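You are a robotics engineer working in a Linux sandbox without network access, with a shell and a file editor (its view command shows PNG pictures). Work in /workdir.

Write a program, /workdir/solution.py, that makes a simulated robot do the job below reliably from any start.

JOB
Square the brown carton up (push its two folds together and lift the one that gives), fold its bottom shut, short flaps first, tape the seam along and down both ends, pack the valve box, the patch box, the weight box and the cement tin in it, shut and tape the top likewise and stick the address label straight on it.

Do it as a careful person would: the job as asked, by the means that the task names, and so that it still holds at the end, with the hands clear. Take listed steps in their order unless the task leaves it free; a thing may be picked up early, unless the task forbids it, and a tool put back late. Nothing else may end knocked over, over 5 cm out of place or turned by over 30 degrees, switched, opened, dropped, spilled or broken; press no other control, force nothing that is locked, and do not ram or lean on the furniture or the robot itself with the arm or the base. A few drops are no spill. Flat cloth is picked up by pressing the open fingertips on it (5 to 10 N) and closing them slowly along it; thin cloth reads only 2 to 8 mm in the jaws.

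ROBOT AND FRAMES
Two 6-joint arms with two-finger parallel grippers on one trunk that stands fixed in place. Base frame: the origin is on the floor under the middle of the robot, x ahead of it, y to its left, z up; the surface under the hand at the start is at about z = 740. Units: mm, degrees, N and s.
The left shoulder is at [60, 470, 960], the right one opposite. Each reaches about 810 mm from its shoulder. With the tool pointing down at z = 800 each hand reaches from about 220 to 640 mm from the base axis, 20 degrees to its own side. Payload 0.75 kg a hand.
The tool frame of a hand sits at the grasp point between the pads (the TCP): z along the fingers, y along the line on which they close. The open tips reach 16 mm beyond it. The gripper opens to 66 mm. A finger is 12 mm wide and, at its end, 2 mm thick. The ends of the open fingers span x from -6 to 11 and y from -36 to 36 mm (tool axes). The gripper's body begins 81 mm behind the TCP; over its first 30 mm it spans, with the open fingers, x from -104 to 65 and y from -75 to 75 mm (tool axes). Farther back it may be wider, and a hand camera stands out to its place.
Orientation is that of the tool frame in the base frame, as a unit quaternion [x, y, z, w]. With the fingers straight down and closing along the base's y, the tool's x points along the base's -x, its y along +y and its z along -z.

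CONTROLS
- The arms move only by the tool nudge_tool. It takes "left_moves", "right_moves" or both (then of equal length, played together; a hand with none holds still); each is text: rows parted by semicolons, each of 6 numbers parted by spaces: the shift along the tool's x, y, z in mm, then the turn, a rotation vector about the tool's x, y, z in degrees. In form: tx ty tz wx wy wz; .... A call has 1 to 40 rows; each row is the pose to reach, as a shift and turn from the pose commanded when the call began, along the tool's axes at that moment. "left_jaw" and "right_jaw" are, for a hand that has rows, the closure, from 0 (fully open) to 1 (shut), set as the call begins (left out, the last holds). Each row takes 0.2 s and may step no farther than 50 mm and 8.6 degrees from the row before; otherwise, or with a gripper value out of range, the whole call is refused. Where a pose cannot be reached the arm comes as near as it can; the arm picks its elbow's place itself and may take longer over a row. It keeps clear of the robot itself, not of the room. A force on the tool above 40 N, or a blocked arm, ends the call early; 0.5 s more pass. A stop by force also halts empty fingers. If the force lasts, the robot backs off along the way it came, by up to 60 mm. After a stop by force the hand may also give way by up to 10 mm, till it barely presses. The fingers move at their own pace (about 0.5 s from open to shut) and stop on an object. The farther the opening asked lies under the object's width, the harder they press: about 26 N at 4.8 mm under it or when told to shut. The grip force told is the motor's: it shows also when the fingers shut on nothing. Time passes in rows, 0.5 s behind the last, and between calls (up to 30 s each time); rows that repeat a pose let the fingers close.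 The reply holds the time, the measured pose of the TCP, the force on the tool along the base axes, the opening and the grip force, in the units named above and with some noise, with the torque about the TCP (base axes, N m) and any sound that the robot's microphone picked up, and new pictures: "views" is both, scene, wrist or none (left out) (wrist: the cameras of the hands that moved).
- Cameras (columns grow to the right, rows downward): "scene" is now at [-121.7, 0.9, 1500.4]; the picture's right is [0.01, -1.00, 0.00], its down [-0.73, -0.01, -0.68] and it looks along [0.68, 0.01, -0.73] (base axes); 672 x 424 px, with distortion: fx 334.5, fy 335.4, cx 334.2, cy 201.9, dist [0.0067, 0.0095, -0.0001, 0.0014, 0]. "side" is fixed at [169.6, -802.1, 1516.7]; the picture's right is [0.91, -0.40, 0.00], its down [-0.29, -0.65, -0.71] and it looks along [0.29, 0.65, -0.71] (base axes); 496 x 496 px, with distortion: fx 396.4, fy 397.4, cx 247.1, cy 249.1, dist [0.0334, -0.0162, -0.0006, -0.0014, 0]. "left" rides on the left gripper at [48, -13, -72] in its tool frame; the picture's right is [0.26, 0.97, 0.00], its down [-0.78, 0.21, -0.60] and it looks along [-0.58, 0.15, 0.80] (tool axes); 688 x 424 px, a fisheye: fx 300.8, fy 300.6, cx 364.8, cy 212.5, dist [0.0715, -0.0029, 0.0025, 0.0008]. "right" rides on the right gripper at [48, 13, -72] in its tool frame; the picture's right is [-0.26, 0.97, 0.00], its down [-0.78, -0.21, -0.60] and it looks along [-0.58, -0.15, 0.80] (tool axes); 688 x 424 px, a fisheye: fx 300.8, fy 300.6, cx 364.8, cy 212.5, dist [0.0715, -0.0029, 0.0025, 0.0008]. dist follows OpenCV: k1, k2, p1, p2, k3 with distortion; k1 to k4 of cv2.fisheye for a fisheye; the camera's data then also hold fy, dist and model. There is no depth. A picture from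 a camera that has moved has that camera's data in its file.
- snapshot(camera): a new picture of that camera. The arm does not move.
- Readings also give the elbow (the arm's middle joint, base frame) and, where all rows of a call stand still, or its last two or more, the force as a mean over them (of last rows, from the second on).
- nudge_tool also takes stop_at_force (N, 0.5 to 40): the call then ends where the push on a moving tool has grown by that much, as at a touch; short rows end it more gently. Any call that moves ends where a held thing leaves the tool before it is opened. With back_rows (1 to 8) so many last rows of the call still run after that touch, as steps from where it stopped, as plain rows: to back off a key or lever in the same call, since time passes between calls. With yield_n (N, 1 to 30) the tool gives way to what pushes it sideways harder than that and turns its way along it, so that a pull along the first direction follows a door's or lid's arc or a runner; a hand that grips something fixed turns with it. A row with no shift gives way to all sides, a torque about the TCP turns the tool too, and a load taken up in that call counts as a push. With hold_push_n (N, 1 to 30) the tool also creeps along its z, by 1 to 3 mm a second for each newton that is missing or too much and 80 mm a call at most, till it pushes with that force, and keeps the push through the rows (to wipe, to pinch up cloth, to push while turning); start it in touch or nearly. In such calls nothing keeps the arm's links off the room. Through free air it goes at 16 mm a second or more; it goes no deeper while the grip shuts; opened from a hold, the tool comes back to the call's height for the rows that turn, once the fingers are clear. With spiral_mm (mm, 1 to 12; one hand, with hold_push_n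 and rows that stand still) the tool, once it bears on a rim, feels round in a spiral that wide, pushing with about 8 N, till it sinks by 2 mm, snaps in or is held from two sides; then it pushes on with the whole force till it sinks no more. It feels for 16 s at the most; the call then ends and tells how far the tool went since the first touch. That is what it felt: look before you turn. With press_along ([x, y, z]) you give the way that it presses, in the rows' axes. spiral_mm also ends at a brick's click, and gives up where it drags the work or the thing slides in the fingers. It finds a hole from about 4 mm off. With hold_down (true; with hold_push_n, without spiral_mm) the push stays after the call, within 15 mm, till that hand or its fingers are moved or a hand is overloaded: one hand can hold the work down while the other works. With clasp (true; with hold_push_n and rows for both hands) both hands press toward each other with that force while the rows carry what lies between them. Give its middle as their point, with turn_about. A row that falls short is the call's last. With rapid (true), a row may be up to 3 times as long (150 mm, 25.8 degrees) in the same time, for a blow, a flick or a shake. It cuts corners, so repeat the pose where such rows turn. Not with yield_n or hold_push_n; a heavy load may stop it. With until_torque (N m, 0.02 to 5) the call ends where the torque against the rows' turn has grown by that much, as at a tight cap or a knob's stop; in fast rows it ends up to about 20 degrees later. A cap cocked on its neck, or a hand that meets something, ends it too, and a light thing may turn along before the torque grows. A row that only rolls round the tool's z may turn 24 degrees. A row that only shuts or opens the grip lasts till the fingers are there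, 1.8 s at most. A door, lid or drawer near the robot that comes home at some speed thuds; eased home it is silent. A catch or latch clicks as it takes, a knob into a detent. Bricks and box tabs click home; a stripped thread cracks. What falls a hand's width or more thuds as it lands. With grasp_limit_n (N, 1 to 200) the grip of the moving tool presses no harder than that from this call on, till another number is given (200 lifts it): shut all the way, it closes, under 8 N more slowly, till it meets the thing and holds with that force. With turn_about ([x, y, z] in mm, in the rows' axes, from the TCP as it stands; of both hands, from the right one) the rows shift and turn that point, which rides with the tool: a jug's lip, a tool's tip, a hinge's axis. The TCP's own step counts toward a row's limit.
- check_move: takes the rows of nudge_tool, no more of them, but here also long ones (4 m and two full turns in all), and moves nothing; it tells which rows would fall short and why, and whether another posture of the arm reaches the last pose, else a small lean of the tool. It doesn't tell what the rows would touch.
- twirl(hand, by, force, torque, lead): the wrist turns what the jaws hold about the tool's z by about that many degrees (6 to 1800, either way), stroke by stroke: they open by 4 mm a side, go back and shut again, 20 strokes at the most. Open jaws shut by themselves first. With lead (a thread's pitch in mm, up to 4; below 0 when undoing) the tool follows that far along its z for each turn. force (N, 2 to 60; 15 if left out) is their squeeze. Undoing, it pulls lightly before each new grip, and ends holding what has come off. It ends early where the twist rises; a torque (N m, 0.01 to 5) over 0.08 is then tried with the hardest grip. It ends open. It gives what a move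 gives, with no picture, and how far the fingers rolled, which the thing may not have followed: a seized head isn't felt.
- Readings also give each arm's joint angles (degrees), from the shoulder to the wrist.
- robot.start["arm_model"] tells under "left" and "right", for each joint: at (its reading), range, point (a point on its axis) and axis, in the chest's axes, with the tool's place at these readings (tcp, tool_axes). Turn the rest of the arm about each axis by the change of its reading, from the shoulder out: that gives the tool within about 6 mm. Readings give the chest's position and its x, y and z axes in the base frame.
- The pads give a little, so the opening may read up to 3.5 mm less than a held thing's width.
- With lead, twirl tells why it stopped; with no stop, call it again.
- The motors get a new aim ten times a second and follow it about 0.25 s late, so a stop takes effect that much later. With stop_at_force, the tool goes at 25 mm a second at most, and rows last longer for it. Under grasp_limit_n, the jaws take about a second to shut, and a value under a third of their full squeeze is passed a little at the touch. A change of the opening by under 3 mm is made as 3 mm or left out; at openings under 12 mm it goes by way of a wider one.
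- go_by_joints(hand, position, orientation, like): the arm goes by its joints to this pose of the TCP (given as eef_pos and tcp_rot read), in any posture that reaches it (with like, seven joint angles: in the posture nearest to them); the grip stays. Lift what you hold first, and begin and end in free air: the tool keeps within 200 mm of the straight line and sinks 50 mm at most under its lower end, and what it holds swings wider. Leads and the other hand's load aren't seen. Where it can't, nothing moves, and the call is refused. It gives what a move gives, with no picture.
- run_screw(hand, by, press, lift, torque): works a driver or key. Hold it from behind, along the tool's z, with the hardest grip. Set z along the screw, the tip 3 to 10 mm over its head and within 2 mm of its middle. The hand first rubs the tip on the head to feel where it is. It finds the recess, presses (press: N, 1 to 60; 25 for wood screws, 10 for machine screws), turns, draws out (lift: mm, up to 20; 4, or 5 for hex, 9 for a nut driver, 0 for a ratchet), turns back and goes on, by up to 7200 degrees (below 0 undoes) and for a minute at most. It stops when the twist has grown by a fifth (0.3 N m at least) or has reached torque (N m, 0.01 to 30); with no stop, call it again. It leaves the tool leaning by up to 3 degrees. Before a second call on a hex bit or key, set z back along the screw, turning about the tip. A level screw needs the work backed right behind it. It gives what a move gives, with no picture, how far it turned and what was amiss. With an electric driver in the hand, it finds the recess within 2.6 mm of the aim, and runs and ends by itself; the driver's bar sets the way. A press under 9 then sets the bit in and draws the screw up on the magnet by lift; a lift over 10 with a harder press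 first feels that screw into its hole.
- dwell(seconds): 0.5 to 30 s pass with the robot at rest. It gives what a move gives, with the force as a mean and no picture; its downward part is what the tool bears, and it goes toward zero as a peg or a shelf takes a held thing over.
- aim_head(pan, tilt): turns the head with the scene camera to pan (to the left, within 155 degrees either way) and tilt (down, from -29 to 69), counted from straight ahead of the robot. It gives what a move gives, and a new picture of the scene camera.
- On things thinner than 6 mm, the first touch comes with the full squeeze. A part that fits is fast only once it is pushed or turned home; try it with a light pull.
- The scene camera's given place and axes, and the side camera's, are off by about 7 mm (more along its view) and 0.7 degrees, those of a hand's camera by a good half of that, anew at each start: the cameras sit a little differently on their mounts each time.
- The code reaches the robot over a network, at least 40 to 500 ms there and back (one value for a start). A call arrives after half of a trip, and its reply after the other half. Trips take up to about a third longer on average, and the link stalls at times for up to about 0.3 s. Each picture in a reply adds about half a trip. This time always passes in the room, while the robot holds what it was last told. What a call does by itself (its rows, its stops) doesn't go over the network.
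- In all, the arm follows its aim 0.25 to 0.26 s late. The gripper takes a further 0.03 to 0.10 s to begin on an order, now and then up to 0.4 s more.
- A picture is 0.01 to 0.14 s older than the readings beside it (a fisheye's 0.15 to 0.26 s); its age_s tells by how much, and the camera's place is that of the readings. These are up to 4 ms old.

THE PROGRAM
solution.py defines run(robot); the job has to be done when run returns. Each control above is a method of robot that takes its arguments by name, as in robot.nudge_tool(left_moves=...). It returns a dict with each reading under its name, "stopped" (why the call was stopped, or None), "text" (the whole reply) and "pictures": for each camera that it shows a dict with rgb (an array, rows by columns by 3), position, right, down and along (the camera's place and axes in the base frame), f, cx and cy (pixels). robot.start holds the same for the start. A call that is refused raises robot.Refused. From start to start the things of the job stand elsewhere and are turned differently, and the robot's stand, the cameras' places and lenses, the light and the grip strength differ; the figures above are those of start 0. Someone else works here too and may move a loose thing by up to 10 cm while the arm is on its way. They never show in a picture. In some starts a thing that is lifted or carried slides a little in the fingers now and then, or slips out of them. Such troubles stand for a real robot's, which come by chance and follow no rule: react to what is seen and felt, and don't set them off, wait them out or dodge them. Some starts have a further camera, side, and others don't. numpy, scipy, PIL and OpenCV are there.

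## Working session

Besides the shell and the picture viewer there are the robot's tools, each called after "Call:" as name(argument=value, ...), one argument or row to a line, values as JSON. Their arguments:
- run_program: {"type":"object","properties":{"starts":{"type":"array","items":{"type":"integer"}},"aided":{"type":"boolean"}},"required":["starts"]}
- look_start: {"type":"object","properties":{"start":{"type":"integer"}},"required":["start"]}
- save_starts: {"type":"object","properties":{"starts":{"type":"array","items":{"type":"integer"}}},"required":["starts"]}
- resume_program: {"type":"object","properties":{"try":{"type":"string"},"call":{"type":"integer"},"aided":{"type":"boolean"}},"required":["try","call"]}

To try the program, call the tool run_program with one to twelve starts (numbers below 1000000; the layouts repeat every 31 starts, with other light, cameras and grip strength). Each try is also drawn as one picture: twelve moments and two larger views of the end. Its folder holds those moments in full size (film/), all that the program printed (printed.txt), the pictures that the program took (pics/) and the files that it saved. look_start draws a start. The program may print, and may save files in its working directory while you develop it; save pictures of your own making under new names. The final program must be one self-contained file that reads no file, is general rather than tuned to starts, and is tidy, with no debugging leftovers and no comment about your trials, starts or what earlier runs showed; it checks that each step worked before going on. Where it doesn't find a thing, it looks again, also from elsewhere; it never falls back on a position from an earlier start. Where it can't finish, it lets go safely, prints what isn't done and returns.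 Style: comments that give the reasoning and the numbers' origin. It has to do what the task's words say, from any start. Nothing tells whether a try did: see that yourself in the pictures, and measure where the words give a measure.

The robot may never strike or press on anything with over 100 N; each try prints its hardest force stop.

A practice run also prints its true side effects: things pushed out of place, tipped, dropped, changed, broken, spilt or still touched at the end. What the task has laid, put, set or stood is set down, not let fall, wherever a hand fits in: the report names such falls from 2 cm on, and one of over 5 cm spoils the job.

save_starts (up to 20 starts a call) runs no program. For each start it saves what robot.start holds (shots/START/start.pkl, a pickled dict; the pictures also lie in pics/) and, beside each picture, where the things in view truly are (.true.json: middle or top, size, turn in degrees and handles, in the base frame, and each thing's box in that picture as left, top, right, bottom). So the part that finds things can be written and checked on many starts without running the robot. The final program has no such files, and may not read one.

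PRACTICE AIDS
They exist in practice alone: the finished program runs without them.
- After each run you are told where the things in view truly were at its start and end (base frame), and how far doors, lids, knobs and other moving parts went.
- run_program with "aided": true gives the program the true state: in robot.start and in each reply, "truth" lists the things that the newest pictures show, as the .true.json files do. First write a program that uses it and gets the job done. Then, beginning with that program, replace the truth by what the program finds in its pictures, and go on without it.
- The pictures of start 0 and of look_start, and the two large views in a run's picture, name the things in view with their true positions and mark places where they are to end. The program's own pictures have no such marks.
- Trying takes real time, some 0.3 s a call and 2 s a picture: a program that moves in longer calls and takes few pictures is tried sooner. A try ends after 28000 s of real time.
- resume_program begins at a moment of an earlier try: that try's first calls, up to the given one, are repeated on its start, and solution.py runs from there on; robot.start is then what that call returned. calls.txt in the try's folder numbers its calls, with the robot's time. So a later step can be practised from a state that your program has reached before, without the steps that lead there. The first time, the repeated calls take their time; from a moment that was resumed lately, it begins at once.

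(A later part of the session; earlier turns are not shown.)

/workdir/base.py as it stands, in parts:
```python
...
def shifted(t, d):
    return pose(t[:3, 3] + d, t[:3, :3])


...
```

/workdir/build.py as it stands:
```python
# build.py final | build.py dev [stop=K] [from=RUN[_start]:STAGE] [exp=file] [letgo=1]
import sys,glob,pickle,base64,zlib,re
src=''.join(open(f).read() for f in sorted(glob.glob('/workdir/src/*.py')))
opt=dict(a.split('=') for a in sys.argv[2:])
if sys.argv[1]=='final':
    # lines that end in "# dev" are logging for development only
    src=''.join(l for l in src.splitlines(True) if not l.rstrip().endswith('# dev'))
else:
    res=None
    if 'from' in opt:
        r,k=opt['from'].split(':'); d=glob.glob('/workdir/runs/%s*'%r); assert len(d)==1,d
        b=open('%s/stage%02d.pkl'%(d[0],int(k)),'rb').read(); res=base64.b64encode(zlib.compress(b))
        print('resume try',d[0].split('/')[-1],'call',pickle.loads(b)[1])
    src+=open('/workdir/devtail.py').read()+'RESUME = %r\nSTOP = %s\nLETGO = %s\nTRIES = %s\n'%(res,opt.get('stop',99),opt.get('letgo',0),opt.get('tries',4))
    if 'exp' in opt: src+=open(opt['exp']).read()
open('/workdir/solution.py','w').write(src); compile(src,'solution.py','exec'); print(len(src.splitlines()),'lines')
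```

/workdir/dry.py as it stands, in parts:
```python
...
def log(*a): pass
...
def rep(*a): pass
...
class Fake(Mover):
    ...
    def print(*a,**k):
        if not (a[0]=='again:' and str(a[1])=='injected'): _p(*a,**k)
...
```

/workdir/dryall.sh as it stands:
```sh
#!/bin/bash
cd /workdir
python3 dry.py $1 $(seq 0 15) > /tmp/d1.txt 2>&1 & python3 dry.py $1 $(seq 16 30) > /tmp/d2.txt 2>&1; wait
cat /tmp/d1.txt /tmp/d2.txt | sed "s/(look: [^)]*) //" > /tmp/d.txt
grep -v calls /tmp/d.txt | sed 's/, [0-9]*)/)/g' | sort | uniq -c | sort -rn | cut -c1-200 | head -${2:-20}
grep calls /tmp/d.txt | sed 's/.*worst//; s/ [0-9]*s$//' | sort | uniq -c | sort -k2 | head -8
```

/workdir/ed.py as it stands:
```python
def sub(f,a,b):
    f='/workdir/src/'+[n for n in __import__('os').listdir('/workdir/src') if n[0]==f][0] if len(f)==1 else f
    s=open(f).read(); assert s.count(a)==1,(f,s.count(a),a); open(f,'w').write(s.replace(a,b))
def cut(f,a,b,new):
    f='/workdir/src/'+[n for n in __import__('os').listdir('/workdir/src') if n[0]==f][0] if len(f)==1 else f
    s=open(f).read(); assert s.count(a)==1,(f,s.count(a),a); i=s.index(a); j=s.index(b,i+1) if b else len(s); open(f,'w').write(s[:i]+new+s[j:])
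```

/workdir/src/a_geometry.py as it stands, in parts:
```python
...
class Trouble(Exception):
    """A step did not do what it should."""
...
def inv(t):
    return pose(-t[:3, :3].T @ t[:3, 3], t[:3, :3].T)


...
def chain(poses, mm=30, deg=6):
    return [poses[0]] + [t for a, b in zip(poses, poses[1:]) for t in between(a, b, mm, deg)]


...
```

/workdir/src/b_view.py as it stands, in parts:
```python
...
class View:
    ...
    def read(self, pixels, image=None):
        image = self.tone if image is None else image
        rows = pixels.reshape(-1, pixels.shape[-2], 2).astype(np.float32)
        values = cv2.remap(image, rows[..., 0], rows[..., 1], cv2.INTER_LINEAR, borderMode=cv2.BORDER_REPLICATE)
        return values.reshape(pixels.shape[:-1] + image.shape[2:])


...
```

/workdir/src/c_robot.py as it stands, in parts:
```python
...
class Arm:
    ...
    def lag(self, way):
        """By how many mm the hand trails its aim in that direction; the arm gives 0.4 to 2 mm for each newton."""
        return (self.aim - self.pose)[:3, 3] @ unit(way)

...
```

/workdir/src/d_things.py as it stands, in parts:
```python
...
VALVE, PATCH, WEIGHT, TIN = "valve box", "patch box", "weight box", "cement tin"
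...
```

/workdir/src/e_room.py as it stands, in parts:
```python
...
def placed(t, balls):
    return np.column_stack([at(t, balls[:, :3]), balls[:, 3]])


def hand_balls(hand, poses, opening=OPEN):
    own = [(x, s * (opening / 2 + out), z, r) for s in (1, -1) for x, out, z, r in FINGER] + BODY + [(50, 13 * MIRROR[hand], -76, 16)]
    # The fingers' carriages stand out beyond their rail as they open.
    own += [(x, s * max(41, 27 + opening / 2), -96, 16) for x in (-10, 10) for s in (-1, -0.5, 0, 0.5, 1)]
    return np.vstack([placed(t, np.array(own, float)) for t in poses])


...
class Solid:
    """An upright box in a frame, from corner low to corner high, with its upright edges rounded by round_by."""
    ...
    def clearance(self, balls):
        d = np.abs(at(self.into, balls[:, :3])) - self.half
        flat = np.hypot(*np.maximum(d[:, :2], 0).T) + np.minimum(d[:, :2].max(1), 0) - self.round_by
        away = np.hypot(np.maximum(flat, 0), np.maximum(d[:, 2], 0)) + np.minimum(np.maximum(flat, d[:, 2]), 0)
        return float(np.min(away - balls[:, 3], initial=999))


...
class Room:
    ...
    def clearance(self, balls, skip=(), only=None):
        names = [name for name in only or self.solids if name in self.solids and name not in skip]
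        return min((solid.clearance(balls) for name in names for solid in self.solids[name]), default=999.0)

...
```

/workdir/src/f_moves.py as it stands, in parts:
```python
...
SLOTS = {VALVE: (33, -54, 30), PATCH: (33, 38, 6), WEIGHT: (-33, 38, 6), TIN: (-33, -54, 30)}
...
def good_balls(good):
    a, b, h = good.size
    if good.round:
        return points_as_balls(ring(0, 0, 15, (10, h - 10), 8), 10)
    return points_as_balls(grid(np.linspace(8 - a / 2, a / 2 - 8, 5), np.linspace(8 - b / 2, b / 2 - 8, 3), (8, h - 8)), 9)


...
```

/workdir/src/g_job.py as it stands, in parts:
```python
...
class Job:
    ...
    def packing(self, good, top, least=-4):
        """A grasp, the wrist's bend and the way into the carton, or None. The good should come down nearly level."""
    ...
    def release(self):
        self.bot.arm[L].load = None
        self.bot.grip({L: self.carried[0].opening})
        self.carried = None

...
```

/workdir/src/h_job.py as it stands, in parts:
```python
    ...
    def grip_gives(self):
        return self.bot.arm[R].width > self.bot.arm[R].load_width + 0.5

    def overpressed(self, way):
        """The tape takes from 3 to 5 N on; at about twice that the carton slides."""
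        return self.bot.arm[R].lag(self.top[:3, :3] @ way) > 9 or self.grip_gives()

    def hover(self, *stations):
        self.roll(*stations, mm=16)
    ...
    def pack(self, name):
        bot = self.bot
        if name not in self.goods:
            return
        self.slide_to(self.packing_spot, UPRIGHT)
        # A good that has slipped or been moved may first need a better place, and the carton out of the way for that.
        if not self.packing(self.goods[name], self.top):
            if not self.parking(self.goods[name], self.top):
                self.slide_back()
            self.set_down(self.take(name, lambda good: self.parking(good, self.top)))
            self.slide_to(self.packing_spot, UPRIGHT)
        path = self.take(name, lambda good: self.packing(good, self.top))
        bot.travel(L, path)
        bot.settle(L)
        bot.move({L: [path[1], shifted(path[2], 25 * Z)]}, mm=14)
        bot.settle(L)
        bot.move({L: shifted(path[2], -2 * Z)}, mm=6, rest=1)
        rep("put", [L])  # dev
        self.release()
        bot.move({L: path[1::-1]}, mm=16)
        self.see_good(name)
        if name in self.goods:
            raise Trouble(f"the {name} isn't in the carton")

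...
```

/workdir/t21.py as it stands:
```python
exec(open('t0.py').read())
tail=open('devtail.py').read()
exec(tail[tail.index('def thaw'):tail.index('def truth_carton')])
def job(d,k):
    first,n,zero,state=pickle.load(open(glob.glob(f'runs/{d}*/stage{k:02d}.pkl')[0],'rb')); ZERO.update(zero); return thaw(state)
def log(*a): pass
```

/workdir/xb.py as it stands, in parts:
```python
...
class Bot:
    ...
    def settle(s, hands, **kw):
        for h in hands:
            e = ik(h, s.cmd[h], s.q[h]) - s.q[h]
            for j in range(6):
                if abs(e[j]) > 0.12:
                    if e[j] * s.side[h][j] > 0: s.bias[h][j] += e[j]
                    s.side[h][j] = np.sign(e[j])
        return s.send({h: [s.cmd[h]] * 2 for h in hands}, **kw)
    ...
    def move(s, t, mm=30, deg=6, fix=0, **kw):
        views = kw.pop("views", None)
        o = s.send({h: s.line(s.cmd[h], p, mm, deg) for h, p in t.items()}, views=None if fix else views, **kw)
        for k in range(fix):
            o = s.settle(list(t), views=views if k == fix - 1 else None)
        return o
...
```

```bash
cd /workdir; cat src/f_moves.py
```

```text
# ---------------------------------------------------------------- the hands' poses for each step
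# flat is the frame on the bench under the flat carton's left fold; top is that of the opened carton (see tube).

def flat_balls(flat):
    return points_as_balls(dots(flat_model((*flat[:2, 3], yaw_of(flat)))[0][:4], [12, 18, 12, 18])[0] - 4 * Z, 6)


def carton_balls(top, depth, above):
    """The carton's walls, from depth under the frame to above over it."""
    rim = [(x, y) for x in np.linspace(-84, 84, 7) for y in np.linspace(-119, 119, 9) if abs(x) == 84 or abs(y) == 119]
    return placed(top, np.array([(x, y, z, 6) for x, y in rim for z in np.linspace(6 - depth, above - 6, 8)]))


def on_flat(point, height):
    """The right hand's shut fingertips on the flat carton; steep, so that the pads are on the card."""
    return tips((*point[:2], TABLE + 13 + height), lean(12, Y), Y)


def dragged(flat, point, shift):
    """The flat carton's frames as a fingertip drags it: it swings in behind the finger like a trailer.

    Its friction acts as if spread 135 mm round a point 185 mm from the left fold (from drags at nine points)."""
    frames, count = [flat], math.ceil(norm(shift) / 15)
    for k in range(count):
        lever = point + shift * k / count - at(frames[-1], (0, -185, 0))
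        turn = math.degrees(np.cross(lever, shift / count)[2] / (135 ** 2 + lever @ lever))
        frames.append(pose(point + shift * (k + 1) / count, rot(Z, turn)) @ pose(-point - shift * k / count) @ frames[-1])
    return frames


def at_left_fold(flat, out, height, slant=22):
    return flat @ tips((0, out, height), lean(slant, -Y), -Y)


def at_right_fold(flat, out, height):
    return flat @ tips((0, -FLAT_LONG - out, height), lean(25, Y), Y)


def raising(flat, angle):
    """The right fingers carry the raised fold round its wall's lower hinge.

    Only a push toward the other fold opens the carton without tipping it, so the fingers come upright and take the
    fold on their sides. They aim some way into it, as the arm gives 1 mm for each newton."""
    along = lean(np.interp(angle, (15, 40, 60), (25, 0, -8)), Y)
    fold = vec(0, -241 - 170 * cos(angle) + np.interp(angle, (15, 40, 90), (19, 9, 3)), 5 + 170 * sin(angle))
    return flat @ tips(fold + np.interp(angle, (40, 80), (2, 14)) * along, along, Y)


def shearing(base, angle, out=0, back=False):
    """One hand's tips low on one wall, the other's high on the other: the pair bends the lying carton over.
    base is the frame under the middle of the wall that it lies on."""
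    left, right = (150, 85) if back else (90, 155)
    return {L: base @ tips((0, 120 + out - left * cos(angle), 2 + left * sin(angle)), lean(72, -Y), -Y),
            R: base @ tips((0, -120 - out - right * cos(angle), 2 + right * sin(angle)), lean(65 if back else 10, Y), Y)}


def lying_spot(flat):
    """The carton is let slide to the right as it is bent over, so that the left hand needs no more room."""
    return flat @ pose(-170 * Y)


def squaring_paths(flat):
    bent = [shearing(flat @ pose(-120 * Y), 90), shearing(lying_spot(flat), 135), shearing(lying_spot(flat), 85, 30)]
    return {L: [at_left_fold(flat, 10, 70), at_left_fold(flat, 10, 6), at_left_fold(flat, 2, 9, 50)] + [b[L] for b in bent],
            R: [at_right_fold(flat, 14, 70), at_right_fold(flat, 14, 7)] + [raising(flat, a) for a in (20, 40, 60, 90)] + [b[R] for b in bent]}


def on_long_flap(side, angle, radius, along, off=0.0):
    return vec(side * (HALF_SHORT - radius * sin(angle) + off * cos(angle)), along, radius * cos(angle) + off * sin(angle))


def pushing_short(top, hand, angle, off=3.5):
    """Both open fingertips on the outside of the short flap at that hand's end, 60 mm from its hinge."""
    side = -MIRROR[hand]
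    point = (0, side * (HALF_LONG - 60 * sin(angle) + off * cos(angle)), 60 * cos(angle) + off * sin(angle) - SHORT_DROP)
    return top @ tips(point, lean(35, -side * Y), side * Y)


def wedging(top, height):
    """The right hand's open fingers between the short flaps' edges. The lean lifts its mount over the far long flap."""
    return top @ tips((5, 0, height), lean(10, X), X)


def pinching(top, angle, depth=22):
    """The left hand takes the far long flap by its left edge, so that a roll of the wrist folds it."""
    return top @ tips(on_long_flap(1, angle, 66, 120 - depth), -Y, vec(-sin(angle), 0, cos(angle)))


def straddling(top, angle, along, off=-1.0):
    """The right hand's open fingers lie across the seam: one tip folds the near long flap, the other ends on the far one."""
    return top @ tips(on_long_flap(-1, angle, HALF_SHORT - OPEN / 2, along, off) + OPEN / 2 * X, lean(10, Y), -Y)


def holding_seam(top, height):
    """The left hand's open fingers, one on each long flap; it leans far over to leave the gun room."""
    return top @ tips((0, 20, height), lean(50, -Y), -Z)


def holding_aside(top, height):
    """The left hand's shut fingers on the far long flap, near its hinge and clear of the gun's way."""
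    return top @ tips((66, 68, height), lean(60, vec(-1, -1.2, 0)), Z)


def on_handle(slant, twist=0, along=-192, height=-5, roll=0):
    """The right hand on the gun's handle, in the gun's frame. A pinch can't keep the gun from tipping; so the hand
    slants toward the nose, and the handle's tail comes to rest against the palm. Overloaded, it rolls round the fingers."""
    return pose((along, 33, height), rot(Z, twist) @ axes(lean(slant, X), -Y) @ rot(Z, -roll))


def rolling(top, along, height, pitch, bank=0.0):
    """The gun's frame with its roller over the seam. At pitch 0 its nose points to the carton's -y, at 90 down; the
    bank lifts the hand. At the carton's ends the handle swings a little toward the robot, or the arm would not reach."""
    return top @ pose((0, along, height), rot(Z, 8 * cos(pitch)) @ axes(-X, x=-Y * cos(pitch) - Z * sin(pitch)) @ rot(X, -bank))


def gun_path(gun):
    """Look, approach, grip and lift. The jaws may come a little askew, to keep the wrist's roll off its end."""
    def path(twist):
        tool = gun @ on_handle(12, twist)
        return [shifted(tool, gun[:3, :3] @ (60, 10, 150)), backed(tool, 60), tool, shifted(tool, 170 * Z)]
    return max(map(path, (0, 4, -4, 8, -8, 12, -12)), key=lambda poses: min(8, ease(R, poses, 1)))


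def laying_down(gun, hold):
    """The gun hangs nose down, so its nose comes on the bench first, and the hand then sinks round that point.
    However deep the grip, the fingertips stay off the bench."""
    tool, nose = gun_path(gun)[2], vec(8, 0, -27)
    flat = tool @ inv(on_handle(12))
    return [pose(at(flat @ pose(nose, rot(Y, s * (hold[0] - 12))), (hold[2], 33, max(hold[3], -9)) - nose), tool[:3, :3])
            for s in np.linspace(1, 0, 7)]


def on_fallen_gun(gun, along, slant, facing):
    """facing: whether the tool's y is the gun's (1) or against it (-1)."""
    return pose(at(gun, (along, 33, 0)) - 5 * Z, axes(lean(slant, gun[:3, 0]), facing * gun[:3, 1]))


def pulling(gun, home, slant, facing):
    """Slides a fallen gun some way toward its place."""
    tool, way = on_fallen_gun(gun, -184, slant, facing), at(home, -140 * X) - at(gun, -184 * X)
    return [backed(tool, 110), tool, shifted(tool, min(100, norm(way)) * unit(way))]


def fetching(gun, home, along, slant, facing, extra_turn):
    """A fallen gun is taken by its handle's tail, so that it swings down to hang. It can then be turned about the
    plumb line and be laid down with the right side up: the hand slants, which leaves the nose ahead, and sinks round it.
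    extra_turn: 0, or 360 to turn the other way round."""
    tool, reach = on_fallen_gun(gun, along, slant, facing), 10 - along
    nose = at(home, (10, 33, 0))
    arc = [pose(nose + reach * (Z * sin(a) - home[:3, 0] * cos(a)) - (5 + 17 * sin(a)) * Z, axes(lean(tilt, home[:3, 0]), facing * home[:3, 1]))
           for a, tilt in zip((76, 65, 50, 35, 20, 10, 0), (35, 35, 30, 25, 20, 15, 10))]
    up, over = shifted(tool, (reach + 40) * Z), shifted(arc[0], 60 * Z)
    turn = wrap(yaw_of(home) + 90 - math.degrees(math.atan2(gun[1, 1], gun[0, 1])), 360)
    turn -= math.copysign(extra_turn, turn)
    swing = [pose(blend(up, over, s)[:3, 3], rot(Z, s * turn) @ up[:3, :3]) for s in np.linspace(0, 1, 9)]
    return [backed(tool, 110), tool] + swing + [over] + arc


def shoving(axis, out):
    """Both hands against the end walls; low down, they come more from above so as to stay over the robot's stand."""
    low = np.interp(axis[2, 3] - TABLE, (80, 160), (1, 0))
    return {L: axis @ tips((HALF_LONG + 3 + out) * Y, lean(78 - 21 * low, -Y), X),
            R: axis @ tips(-(HALF_LONG + 3 + out) * Y, lean(78 - 12 * low, Y), Z)}


def truing(axis, twist, out):
    """The left hand's two tips lie across an end wall and twist it; the right hand holds against them."""
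    return {L: axis @ pose((HALF_LONG + 3 + out) * Y, rot(Z, twist)) @ tips((0, 0, 0), lean(78, -Y), Z), R: shoving(axis, out)[R]}


def turning(axis, roll, out):
    """Both hands roll with the carton, as in a lathe; the left's mount swings over the top, clear of bench and stand.
    Fingertips that slant by more than some 12 degrees are slippery, so both come nearly square.
    The right hand tips over its two as it rolls, so that it comes a little from above both before and after."""
    return {L: axis @ tips((HALF_LONG + 3 + out) * Y, lean(80, -Y), rot(Y, roll - 145) @ X),
            R: axis @ pose(r=rot(Y, roll)) @ tips(-(HALF_LONG + 3 + out) * Y, lean(90 - 8 * cos(roll), Y), Z)}


def at_level(top, height):
    return level(*top[:2, 3], yaw_of(top), TABLE + height)


def turning_steps(top, first=180):
    """The axis lies 75 mm from the carton's bottom, which keeps the turning hand off the bench before and after."""
    steps = [(115 if first == 180 else 88, first)] + [(190, roll) for roll in range(first, -1, -15)] + [(88, 0), (73, 0)]
    return [(at_level(top, height), roll) for height, roll in steps]


def standing_path(lying, standing):
    """The right hand takes the upper long flap's edge and tips the carton up over its far lower edge, then turns it.
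    At first it points a little down, to stay over the robot's own stand."""
    yaw, path = math.degrees(math.atan2(-lying[0, 1], lying[1, 1])), []
    for share in np.linspace(0, 1, 21):
        angle, way = 90 * min(1, share / 0.75), max(0, share - 0.4) / 0.6
        turn = rot(Z, yaw + way * (yaw_of(standing) - yaw)) @ rot(Y, angle - 90)
        place = (1 - way) * at(lying, -51 * Z) + way * standing[:3, 3] + 51 * turn[:, 2]
        top = pose((*place[:2], TABLE + (HALF_SHORT + 2) * cos(angle) + ON_FLAPS * sin(angle)), turn)
        path.append(top @ tips((HALF_SHORT, 0, FLAP - 24), lean(max(0, 10 - angle), -X), Y))
    # The way out leans toward the shoulder, as the arm is nearly stretched.
    return [backed(path[0], 55)] + path + [top @ tips((HALF_SHORT, 0, FLAP + 22), lean(14, X), Y)]


def grasps(good):
    """(slant, tool pose in the good's frame): across its width, the pads' middle over its middle, the mount up."""
    height = max(good.size[2] - 24, 11)
    for yaw in range(0, 360, 30 if good.round else 180):
        way = vec(cos(yaw), sin(yaw), 0)
        for slant in (12, 24, 0, 36):
            yield slant, tips(height * Z + 11 * sin(slant) * way, lean(slant, way), way)


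def taking(tool):
    """Look, approach, grip and lift. From straight behind the grasp the good would be at the picture's edge."""
    return [tool @ pose((22, 0, -105)), backed(tool, 45), tool, shifted(tool, 80 * Z)]


# Each good's place on the carton's floor (across, along) and the hand's slant there. They stand side by side, as
# the short flaps dip into the carton when they are folded. The slants keep the hand's body between the flaps.
SLOTS = {VALVE: (33, -54, 30), PATCH: (33, 38, 6), WEIGHT: (-33, 38, 6), TIN: (-33, -54, 30)}


def packing_path(top, good, grasp):
    """From over the flaps at the left end, till the good's lowest edge is on the floor, which is two cards thick."""
    across, along, slant = SLOTS[good.name]
    turn = top[:3, :3] @ rot(Y, -math.copysign(17, across)) @ axes(lean(slant, -Y), x=Y)
    corners = at(inv(grasp), good.corners) @ turn.T
    tool = pose((*(at(top, (across, along, 0)) - corners.mean(0))[:2], TABLE + 7 - corners[:, 2].min()), turn)
    over = pose(at(top, (0, 25, tool[2, 3] + 210 - top[2, 3])), top[:3, :3] @ axes(lean(max(slant, 20), -Y), x=Y))
    return [over, shifted(tool, 80 * Z), tool]


def good_balls(good):
    a, b, h = good.size
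    if good.round:
        return points_as_balls(ring(0, 0, 15, (10, h - 10), 8), 10)
    return points_as_balls(grid(np.linspace(8 - a / 2, a / 2 - 8, 5), np.linspace(8 - b / 2, b / 2 - 8, 3), (8, h - 8)), 9)


def on_label(slant, twist, across=0.0):
    """The left hand on the label's free end, 15 mm in, with that end bent up by slant. In the label's frame."""
    way = vec(cos(twist), sin(twist), 0)
    return pose((15 - LABEL_HALF[0], across, 0), rot(Y, slant)) @ tips((0, 0, 0), way, np.cross(Z, way))


def peeling(label, slant, twist):
    """Look, approach, pinch and peel."""
    tool = label @ on_label(slant, twist)
    return [shifted(backed(tool, 50), 60 * Z), backed(tool, 30), tool] + [shifted(tool, label[:3, :3] @ d) for d in ((5, 0, 45), (10, 0, 130))]


def label_place(top):
    """As on the picture board: in the middle of one flap, lengthwise."""
    return top @ level(42, 0, -90, 2)


def sticking(top, twist, across=0.0):
    """The label hangs 12 degrees steeper than the fingers. Its far edge is set down first, and the hand sinks round it.
    With less than 30 degrees of slant the lower finger's root would meet the carton before its tip."""
    tool, free = on_label(30, twist, across), 2 * LABEL_HALF[0] - 15
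    path = [label_place(top) @ shifted(tool, free * vec(1.04 - cos(angle), 0, sin(angle))) for angle in (42, 34, 24, 14, 4)]
    return [shifted(path[0], 25 * Z)] + path


def dabbing(top, along, height):
    """The right hand's fingertips on the label."""
    return label_place(top) @ tips((along, 0, height), lean(25, -X), -X)
```

```bash
cd /workdir; cat > t38.py <<'EOF'
exec(open('t21.py').read())
import sys
np.set_printoptions(precision=1,suppress=True,linewidth=200)
J=job('106_start1',10)
top=J.top
def walls(top):
    return [Solid(top,(83,-122,-101),(87,122,85)),Solid(top,(-87,-122,-101),(-83,122,85)),Solid(top,(-87,118,-101),(87,122,81)),Solid(top,(-87,-122,-101),(87,-118,81))]
for name,good in J.goods.items():
    ch=J.packing(good,top)
    if ch is None: print(name,'none'); continue
    grasp,bend,path=ch
    print(name,good.size,'slant',round(math.degrees(math.acos(-grasp[2,2]))))
    full=chain(path,10,5)
    for op in (good.size[1],good.opening):
        rows=[]
        for t in full:
            hb=hand_balls(L,[t],op)
            rows.append([t[2,3]]+[w.clearance(hb) for w in walls(top)]+[w.clearance(placed(t@inv(grasp),good_balls(good))) for w in walls(top)])
        rows=np.array(rows)
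        print('  opening',op,'min hand',rows[:,1:5].min(0),'at z',rows[rows[:,1:5].argmin(0),0],'good',rows[:,5:].min(0))
EOF
python3 t38.py
```

```text
valve box (85, 48, 42) slant 24
  opening 48 min hand [11.4 22.1 37.1 29.9] at z [829.1 849.1 789.1 789.1] good [20.9 67.3 69.3 19.3]
  opening 61.0 min hand [ 5.2 15.9 37.1 29.9] at z [829.1 859.1 789.1 789.1] good [20.9 67.3 69.3 19.3]
patch box (80, 52, 32) slant 0
  opening 52 min hand [13.8 17.9  2.9 64.4] at z [854.3 844.3 834.3 804.3] good [ 20.5  63.9  38.3 103.7]
  opening 65.0 min hand [ 7.6 11.7  2.9 64.4] at z [854.3 844.3 834.3 804.3] good [ 20.5  63.9  38.3 103.7]
weight box (70, 45, 34) slant 0
  opening 45 min hand [21.5 16.9  3.  64.3] at z [842.8 852.8 832.8 802.8] good [ 67.3  23.7  43.2 108.3]
  opening 58.0 min hand [15.3 10.7  3.  64.3] at z [842.8 852.8 832.8 802.8] good [ 67.3  23.7  43.2 108.3]
cement tin (50, 50, 52) slant 24
  opening 50 min hand [19.7 11.9 38.6 30.6] at z [855.1 835.1 795.1 795.1] good [67.6 21.  86.  37.4]
  opening 63.0 min hand [13.5  5.7 38.6 30.6] at z [855.1 825.1 795.1 795.1] good [67.6 21.  86.  37.4]
```

```bash
cd /workdir; cat > e6.py <<'EOF'
from ed import *
sub('f','SLOTS = {VALVE: (33, -54, 30), PATCH: (33, 38, 6), WEIGHT: (-33, 38, 6), TIN: (-33, -54, 30)}',
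 'SLOTS = {VALVE: (33, -56, 30), PATCH: (33, 35, 5), WEIGHT: (-33, 35, 5), TIN: (-33, -56, 30)}')
sub('f','math.copysign(17, across)','math.copysign(19, across)')
sub('h','''        bot.move({L: [path[1], shifted(path[2], 25 * Z)]}, mm=14)
        bot.settle(L)
        bot.move({L: shifted(path[2], -2 * Z)}, mm=6, rest=1)
        rep("put", [L])  # dev
        self.release()
        bot.move({L: path[1::-1]}, mm=16)
''','''        # The hand has 15 mm to spare between the long flaps. If it lands on the edge of one, it tries to either side.
        for inward in (0, 9, -9):
            above, tool = (shifted(p, -inward * np.sign(SLOTS[name][0]) * self.top[:3, 0]) for p in path[1:])
            bot.move({L: [above, shifted(tool, 25 * Z)]}, mm=14)
            log("lowered", inward, "lag %.1f" % bot.arm[L].lag(-Z), bot.arm[L].force)  # dev
            if bot.arm[L].lag(-Z) < 8:
                break
        else:
            raise Trouble("the hand doesn't fit between the flaps")
        bot.settle(L)
        bot.move({L: shifted(tool, -2 * Z)}, mm=6, rest=1)
        rep("put", [L])  # dev
        self.release()
        bot.move({L: [above, path[0]]}, mm=16)
''')
sub('h','''    def overpressed(self, way):
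        """The tape takes from 3 to 5 N on; at about twice that the carton slides."""
        return self.bot.arm[R].lag(self.top[:3, :3] @ way) > 9 or self.grip_gives()
''','''    def overpressed(self, way):
        """The tape takes from 3 to 5 N on; at about twice that the carton slides. At the near end the joints'
        friction makes for 2 mm more of lag."""
        return self.bot.arm[R].lag(self.top[:3, :3] @ way) > 9 + 2 * (way[1] < 0) or self.grip_gives()
''')
EOF
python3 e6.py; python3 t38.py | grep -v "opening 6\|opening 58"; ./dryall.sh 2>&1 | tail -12
```

```text
valve box (85, 48, 42) slant 24
  opening 48 min hand [14.9 19.4 38.6 27.9] at z [829.5 859.5 789.5 789.5] good [20.5 67.5 69.6 17.3]
patch box (80, 52, 32) slant 0
  opening 52 min hand [16.6 14.9  7.7 59.1] at z [854.2 844.2 834.2 804.2] good [ 20.5  63.9  41.4 102.6]
weight box (70, 45, 34) slant 0
  opening 45 min hand [18.5 19.5  7.8 59. ] at z [852.6 852.6 832.6 802.6] good [ 67.3  23.6  46.3 107.2]
cement tin (50, 50, 52) slant 24
  opening 50 min hand [16.8 15.6 39.9 28.5] at z [855.4 835.4 795.4 795.4] good [67.8 20.6 86.1 35.4]
     78 again: the hand doesn't fit between the flaps [('pack')]
      4 again: no room to square the carton up [('make_room'), ('plan')]
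      1 8 FAILED make room no room to square the carton up
      1 29 FAILED pack the cement tin the hand doesn't fit between the flaps
      1 28 FAILED pack the patch box the hand doesn't fit between the flaps
      1 0 FAILED pack the cement tin the hand doesn't fit between the flaps
      2  (-1, 'left', ['recover', 'back_off'])
     25  (0, 'left', ['fold_long', 'move'])
      1  (1, 'left', ['recover', 'back_off'])
      1  (2, 'right', ['turn_over', 'slide_to'])
      1  (3, 'left', ['make_room', 'take'])
      1  (39, 'left', ['<lambda>', 'back_off'])
```

```bash
cd /workdir; cat dry.py; cat dryall.sh
```

```text
# whole job, kinematics only, with stubbed eyes: python3 dry.py [faults=N] layouts...
exec(open('t0.py').read())
import traceback,random
class Spy: T={}; n=0
def log(*a): pass
def carton_words(): return ''
def rep(*a): pass
def kt(*a): pass
real=dict(locate=locate,fit_edges=fit_edges,find_good=find_good,find_gun=find_gun,find_label=find_label,find_fallen_gun=find_fallen_gun,tape_marks=tape_marks)
def caller(*names): return next((f.name for f in traceback.extract_stack()[::-1] if f.name in names),None)
class Fake(Mover):
    def __init__(s,v,faults):
        s.arm={h:Arm(h) for h in(L,R)}; s.room=Room(); s.v=v; s.heard=[]; s.errors=0; s.n=0; s.faults=faults; s.reply={}; s.worst=(99,)
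        for h,a in s.arm.items(): a.q=vec(10,-15,95,0,45,0); a.pose=a.aim=a.told=a.read=fk(h,a.q); a.force=np.zeros(3); a.width=66
    def survey(s): pass
    def see(s,camera='scene'): return s.v
    def jump(s,h,q): a=s.arm[h]; a.q=q; a.pose=a.aim=a.told=fk(h,q)
    def send(s,paths,*x,**k):
        for h,p in paths.items():
            a=s.arm[h]; qs=follow(h,p,a.q)
            if qs:
                m=min(min(slack_of_posture(h,q) for q in qs),s.room.clearance(hand_balls(h,p,a.jaw),only=('stand',))+3)
                s.worst=min(s.worst,(round(m),h,[f.name for f in traceback.extract_stack() if f.filename=='src'][1:3])); a.next=qs[-1]
        Mover.send(s,paths,*x,**k)
    def call(s,control,**k):
        s.n+=1
        for h,a in s.arm.items():
            a.q=getattr(a,'next',a.q) if h+'_moves' in k else a.q; a.pose=a.aim
            if caller('hold_shut','lay_tape','fold_long') and h==L and J.top is not None and -60<at(inv(J.top)@a.aim,TIP*Z)[2]<0 and a.aim[2,2]<-.4:
                a.pose=shifted(a.aim,-at(inv(J.top)@a.aim,TIP*Z)[2]*Z)
            if h+'_jaw' in k: a.width=a.jaw or {'take':45,'take_gun':22,'fetch_gun':22,'see_held_gun':22}.get(caller('take','take_gun','fetch_gun','see_held_gun'),3)
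        if s.n in s.faults:
            for a in s.arm.values():
                if random.random()<.6 and a.load is not None and a.load_width>5: a.load=None; W['fallen']=a.hand==R
            raise Trouble('injected')
Arm.lag=lambda s,way: 0 if caller('tape_along') else random.uniform(0,30)
def looks_shut(v,t): return bool(caller('tape_is_whole','stick_label','check_label') or caller('see_roll','turn_over') and not W.get('up') or caller('hold_for_taping') and not caller('fold_long') and random.random()<.5)
def dry(n,nf):
    global J,W
    globals().update(real); W={}
    v=load(f'shots/{n}/pics/000_scene'); J=Job.__new__(Job); M=Mover; globals()['Mover']=lambda r:Fake(v,set(random.sample(range(5,520),nf))); J.__init__(None); globals()['Mover']=M
    old=pickle.load(open(f'/tmp/job{n}.pkl','rb'))
    def look():
        J.flat,J.label,J.gun,J.room.solids,J.room.front,J.room.left=old.flat,old.label,old.gun,old.room.solids,old.room.front,old.room.left
        for k,f in old.goods.items(): J.note_good(Good(k,SIZES[k],f))
        def loc(view,model,guesses,*a):
            g=np.array(guesses[-2 if len(guesses)==4 and len(guesses[0])==4 else 0],float); sup=.6
            if caller('see_roll') and len(g)==8 and g[4]==0 and W.get('up'): sup=.8
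            return g,sup+(.1 if caller('fit_standing') and caller('stands') and W.get('stood') else 0)
        def good(view,name,*a):
            g=J.goods[name]; return [(1,g.moved(at_level(J.top,0)) if W.get(name) else g)]
        def gun(view): return None if W.get('fallen') else J.gun_home if J.gun_home is not None else J.gun
        def fallen(view): W['fallen']=False; return level(400,-650,30,769)@pose(r=rot(X,180))@pose((141.5,-50.5,0))
        globals().update(locate=loc,fit_edges=lambda v,m,x,*a:(np.array((49,-1,-195,-10) if caller('see_held_gun') else (0,0,0,12) if caller('see_held_label') else x,float),.8),find_good=good,find_gun=gun,find_fallen_gun=fallen,
            find_label=lambda v,h,*a:old.label if h==FEEDER_TOP else label_place(J.top),tape_marks=lambda v,t,s:np.ones(len(s)))
    def after(name,f):
        m=getattr(J,name); setattr(J,name,lambda *a,**k:(f(*a,**k) if name=='release' else None,m(*a,**k),f(*a,**k) if name!='release' else None)[1])
    after('tip_up',lambda:W.update(stood=1)); after('clasp',lambda h,*a:W.update(up=W.get('up') or h is turning)); after('release',lambda:W.update({J.carried[0].name:caller('set_down') is None}))
    if nf==0:
        try: J.look_round()
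        except Trouble as e: print('(look:',e,')',end=' ')
    J.look_round=look; t=time.time()
    for w,step in J.steps():
        try: J.attempt(step)
        except Trouble as e: print(n,'FAILED',w,e); J.let_go(); break
    print(n,'calls',J.bot.n,'worst',J.bot.worst,'%.0fs'%(time.time()-t))
nf=next((int(a[7:]) for a in sys.argv[1:] if a.startswith('faults=')),0)
if nf:
    _p=print
    def print(*a,**k):
        if not (a[0]=='again:' and str(a[1])=='injected'): _p(*a,**k)
for n in [int(a) for a in sys.argv[1:] if a.isdigit()]: dry(n,nf)
#!/bin/bash
cd /workdir
python3 dry.py $1 $(seq 0 15) > /tmp/d1.txt 2>&1 & python3 dry.py $1 $(seq 16 30) > /tmp/d2.txt 2>&1; wait
cat /tmp/d1.txt /tmp/d2.txt | sed "s/(look: [^)]*) //" > /tmp/d.txt
grep -v calls /tmp/d.txt | sed 's/, [0-9]*)/)/g' | sort | uniq -c | sort -rn | cut -c1-200 | head -${2:-20}
grep calls /tmp/d.txt | sed 's/.*worst//; s/ [0-9]*s$//' | sort | uniq -c | sort -k2 | head -8
```

```bash
cd /workdir; sed -i "s/^Arm.lag=lambda s,way: 0 if caller('tape_along') else/Arm.lag=lambda s,way: 0 if caller('tape_along') or caller('pack','clasp')=='pack' and random.random()<.9 else/" dry.py; python3 dry.py 0 28 29 | tail -4; python3 build.py dev tries=3 letgo=1
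```

```text
(look: the label isn't seen on its feeder ) 0 calls 439 worst (0, 'left', ['fold_long', 'move']) 10s
28 calls 451 worst (0, 'left', ['fold_long', 'move']) 11s
(look: the patch box isn't seen ) 29 calls 446 worst (2, 'left', ['fold_long', 'move']) 11s
2696 lines
```

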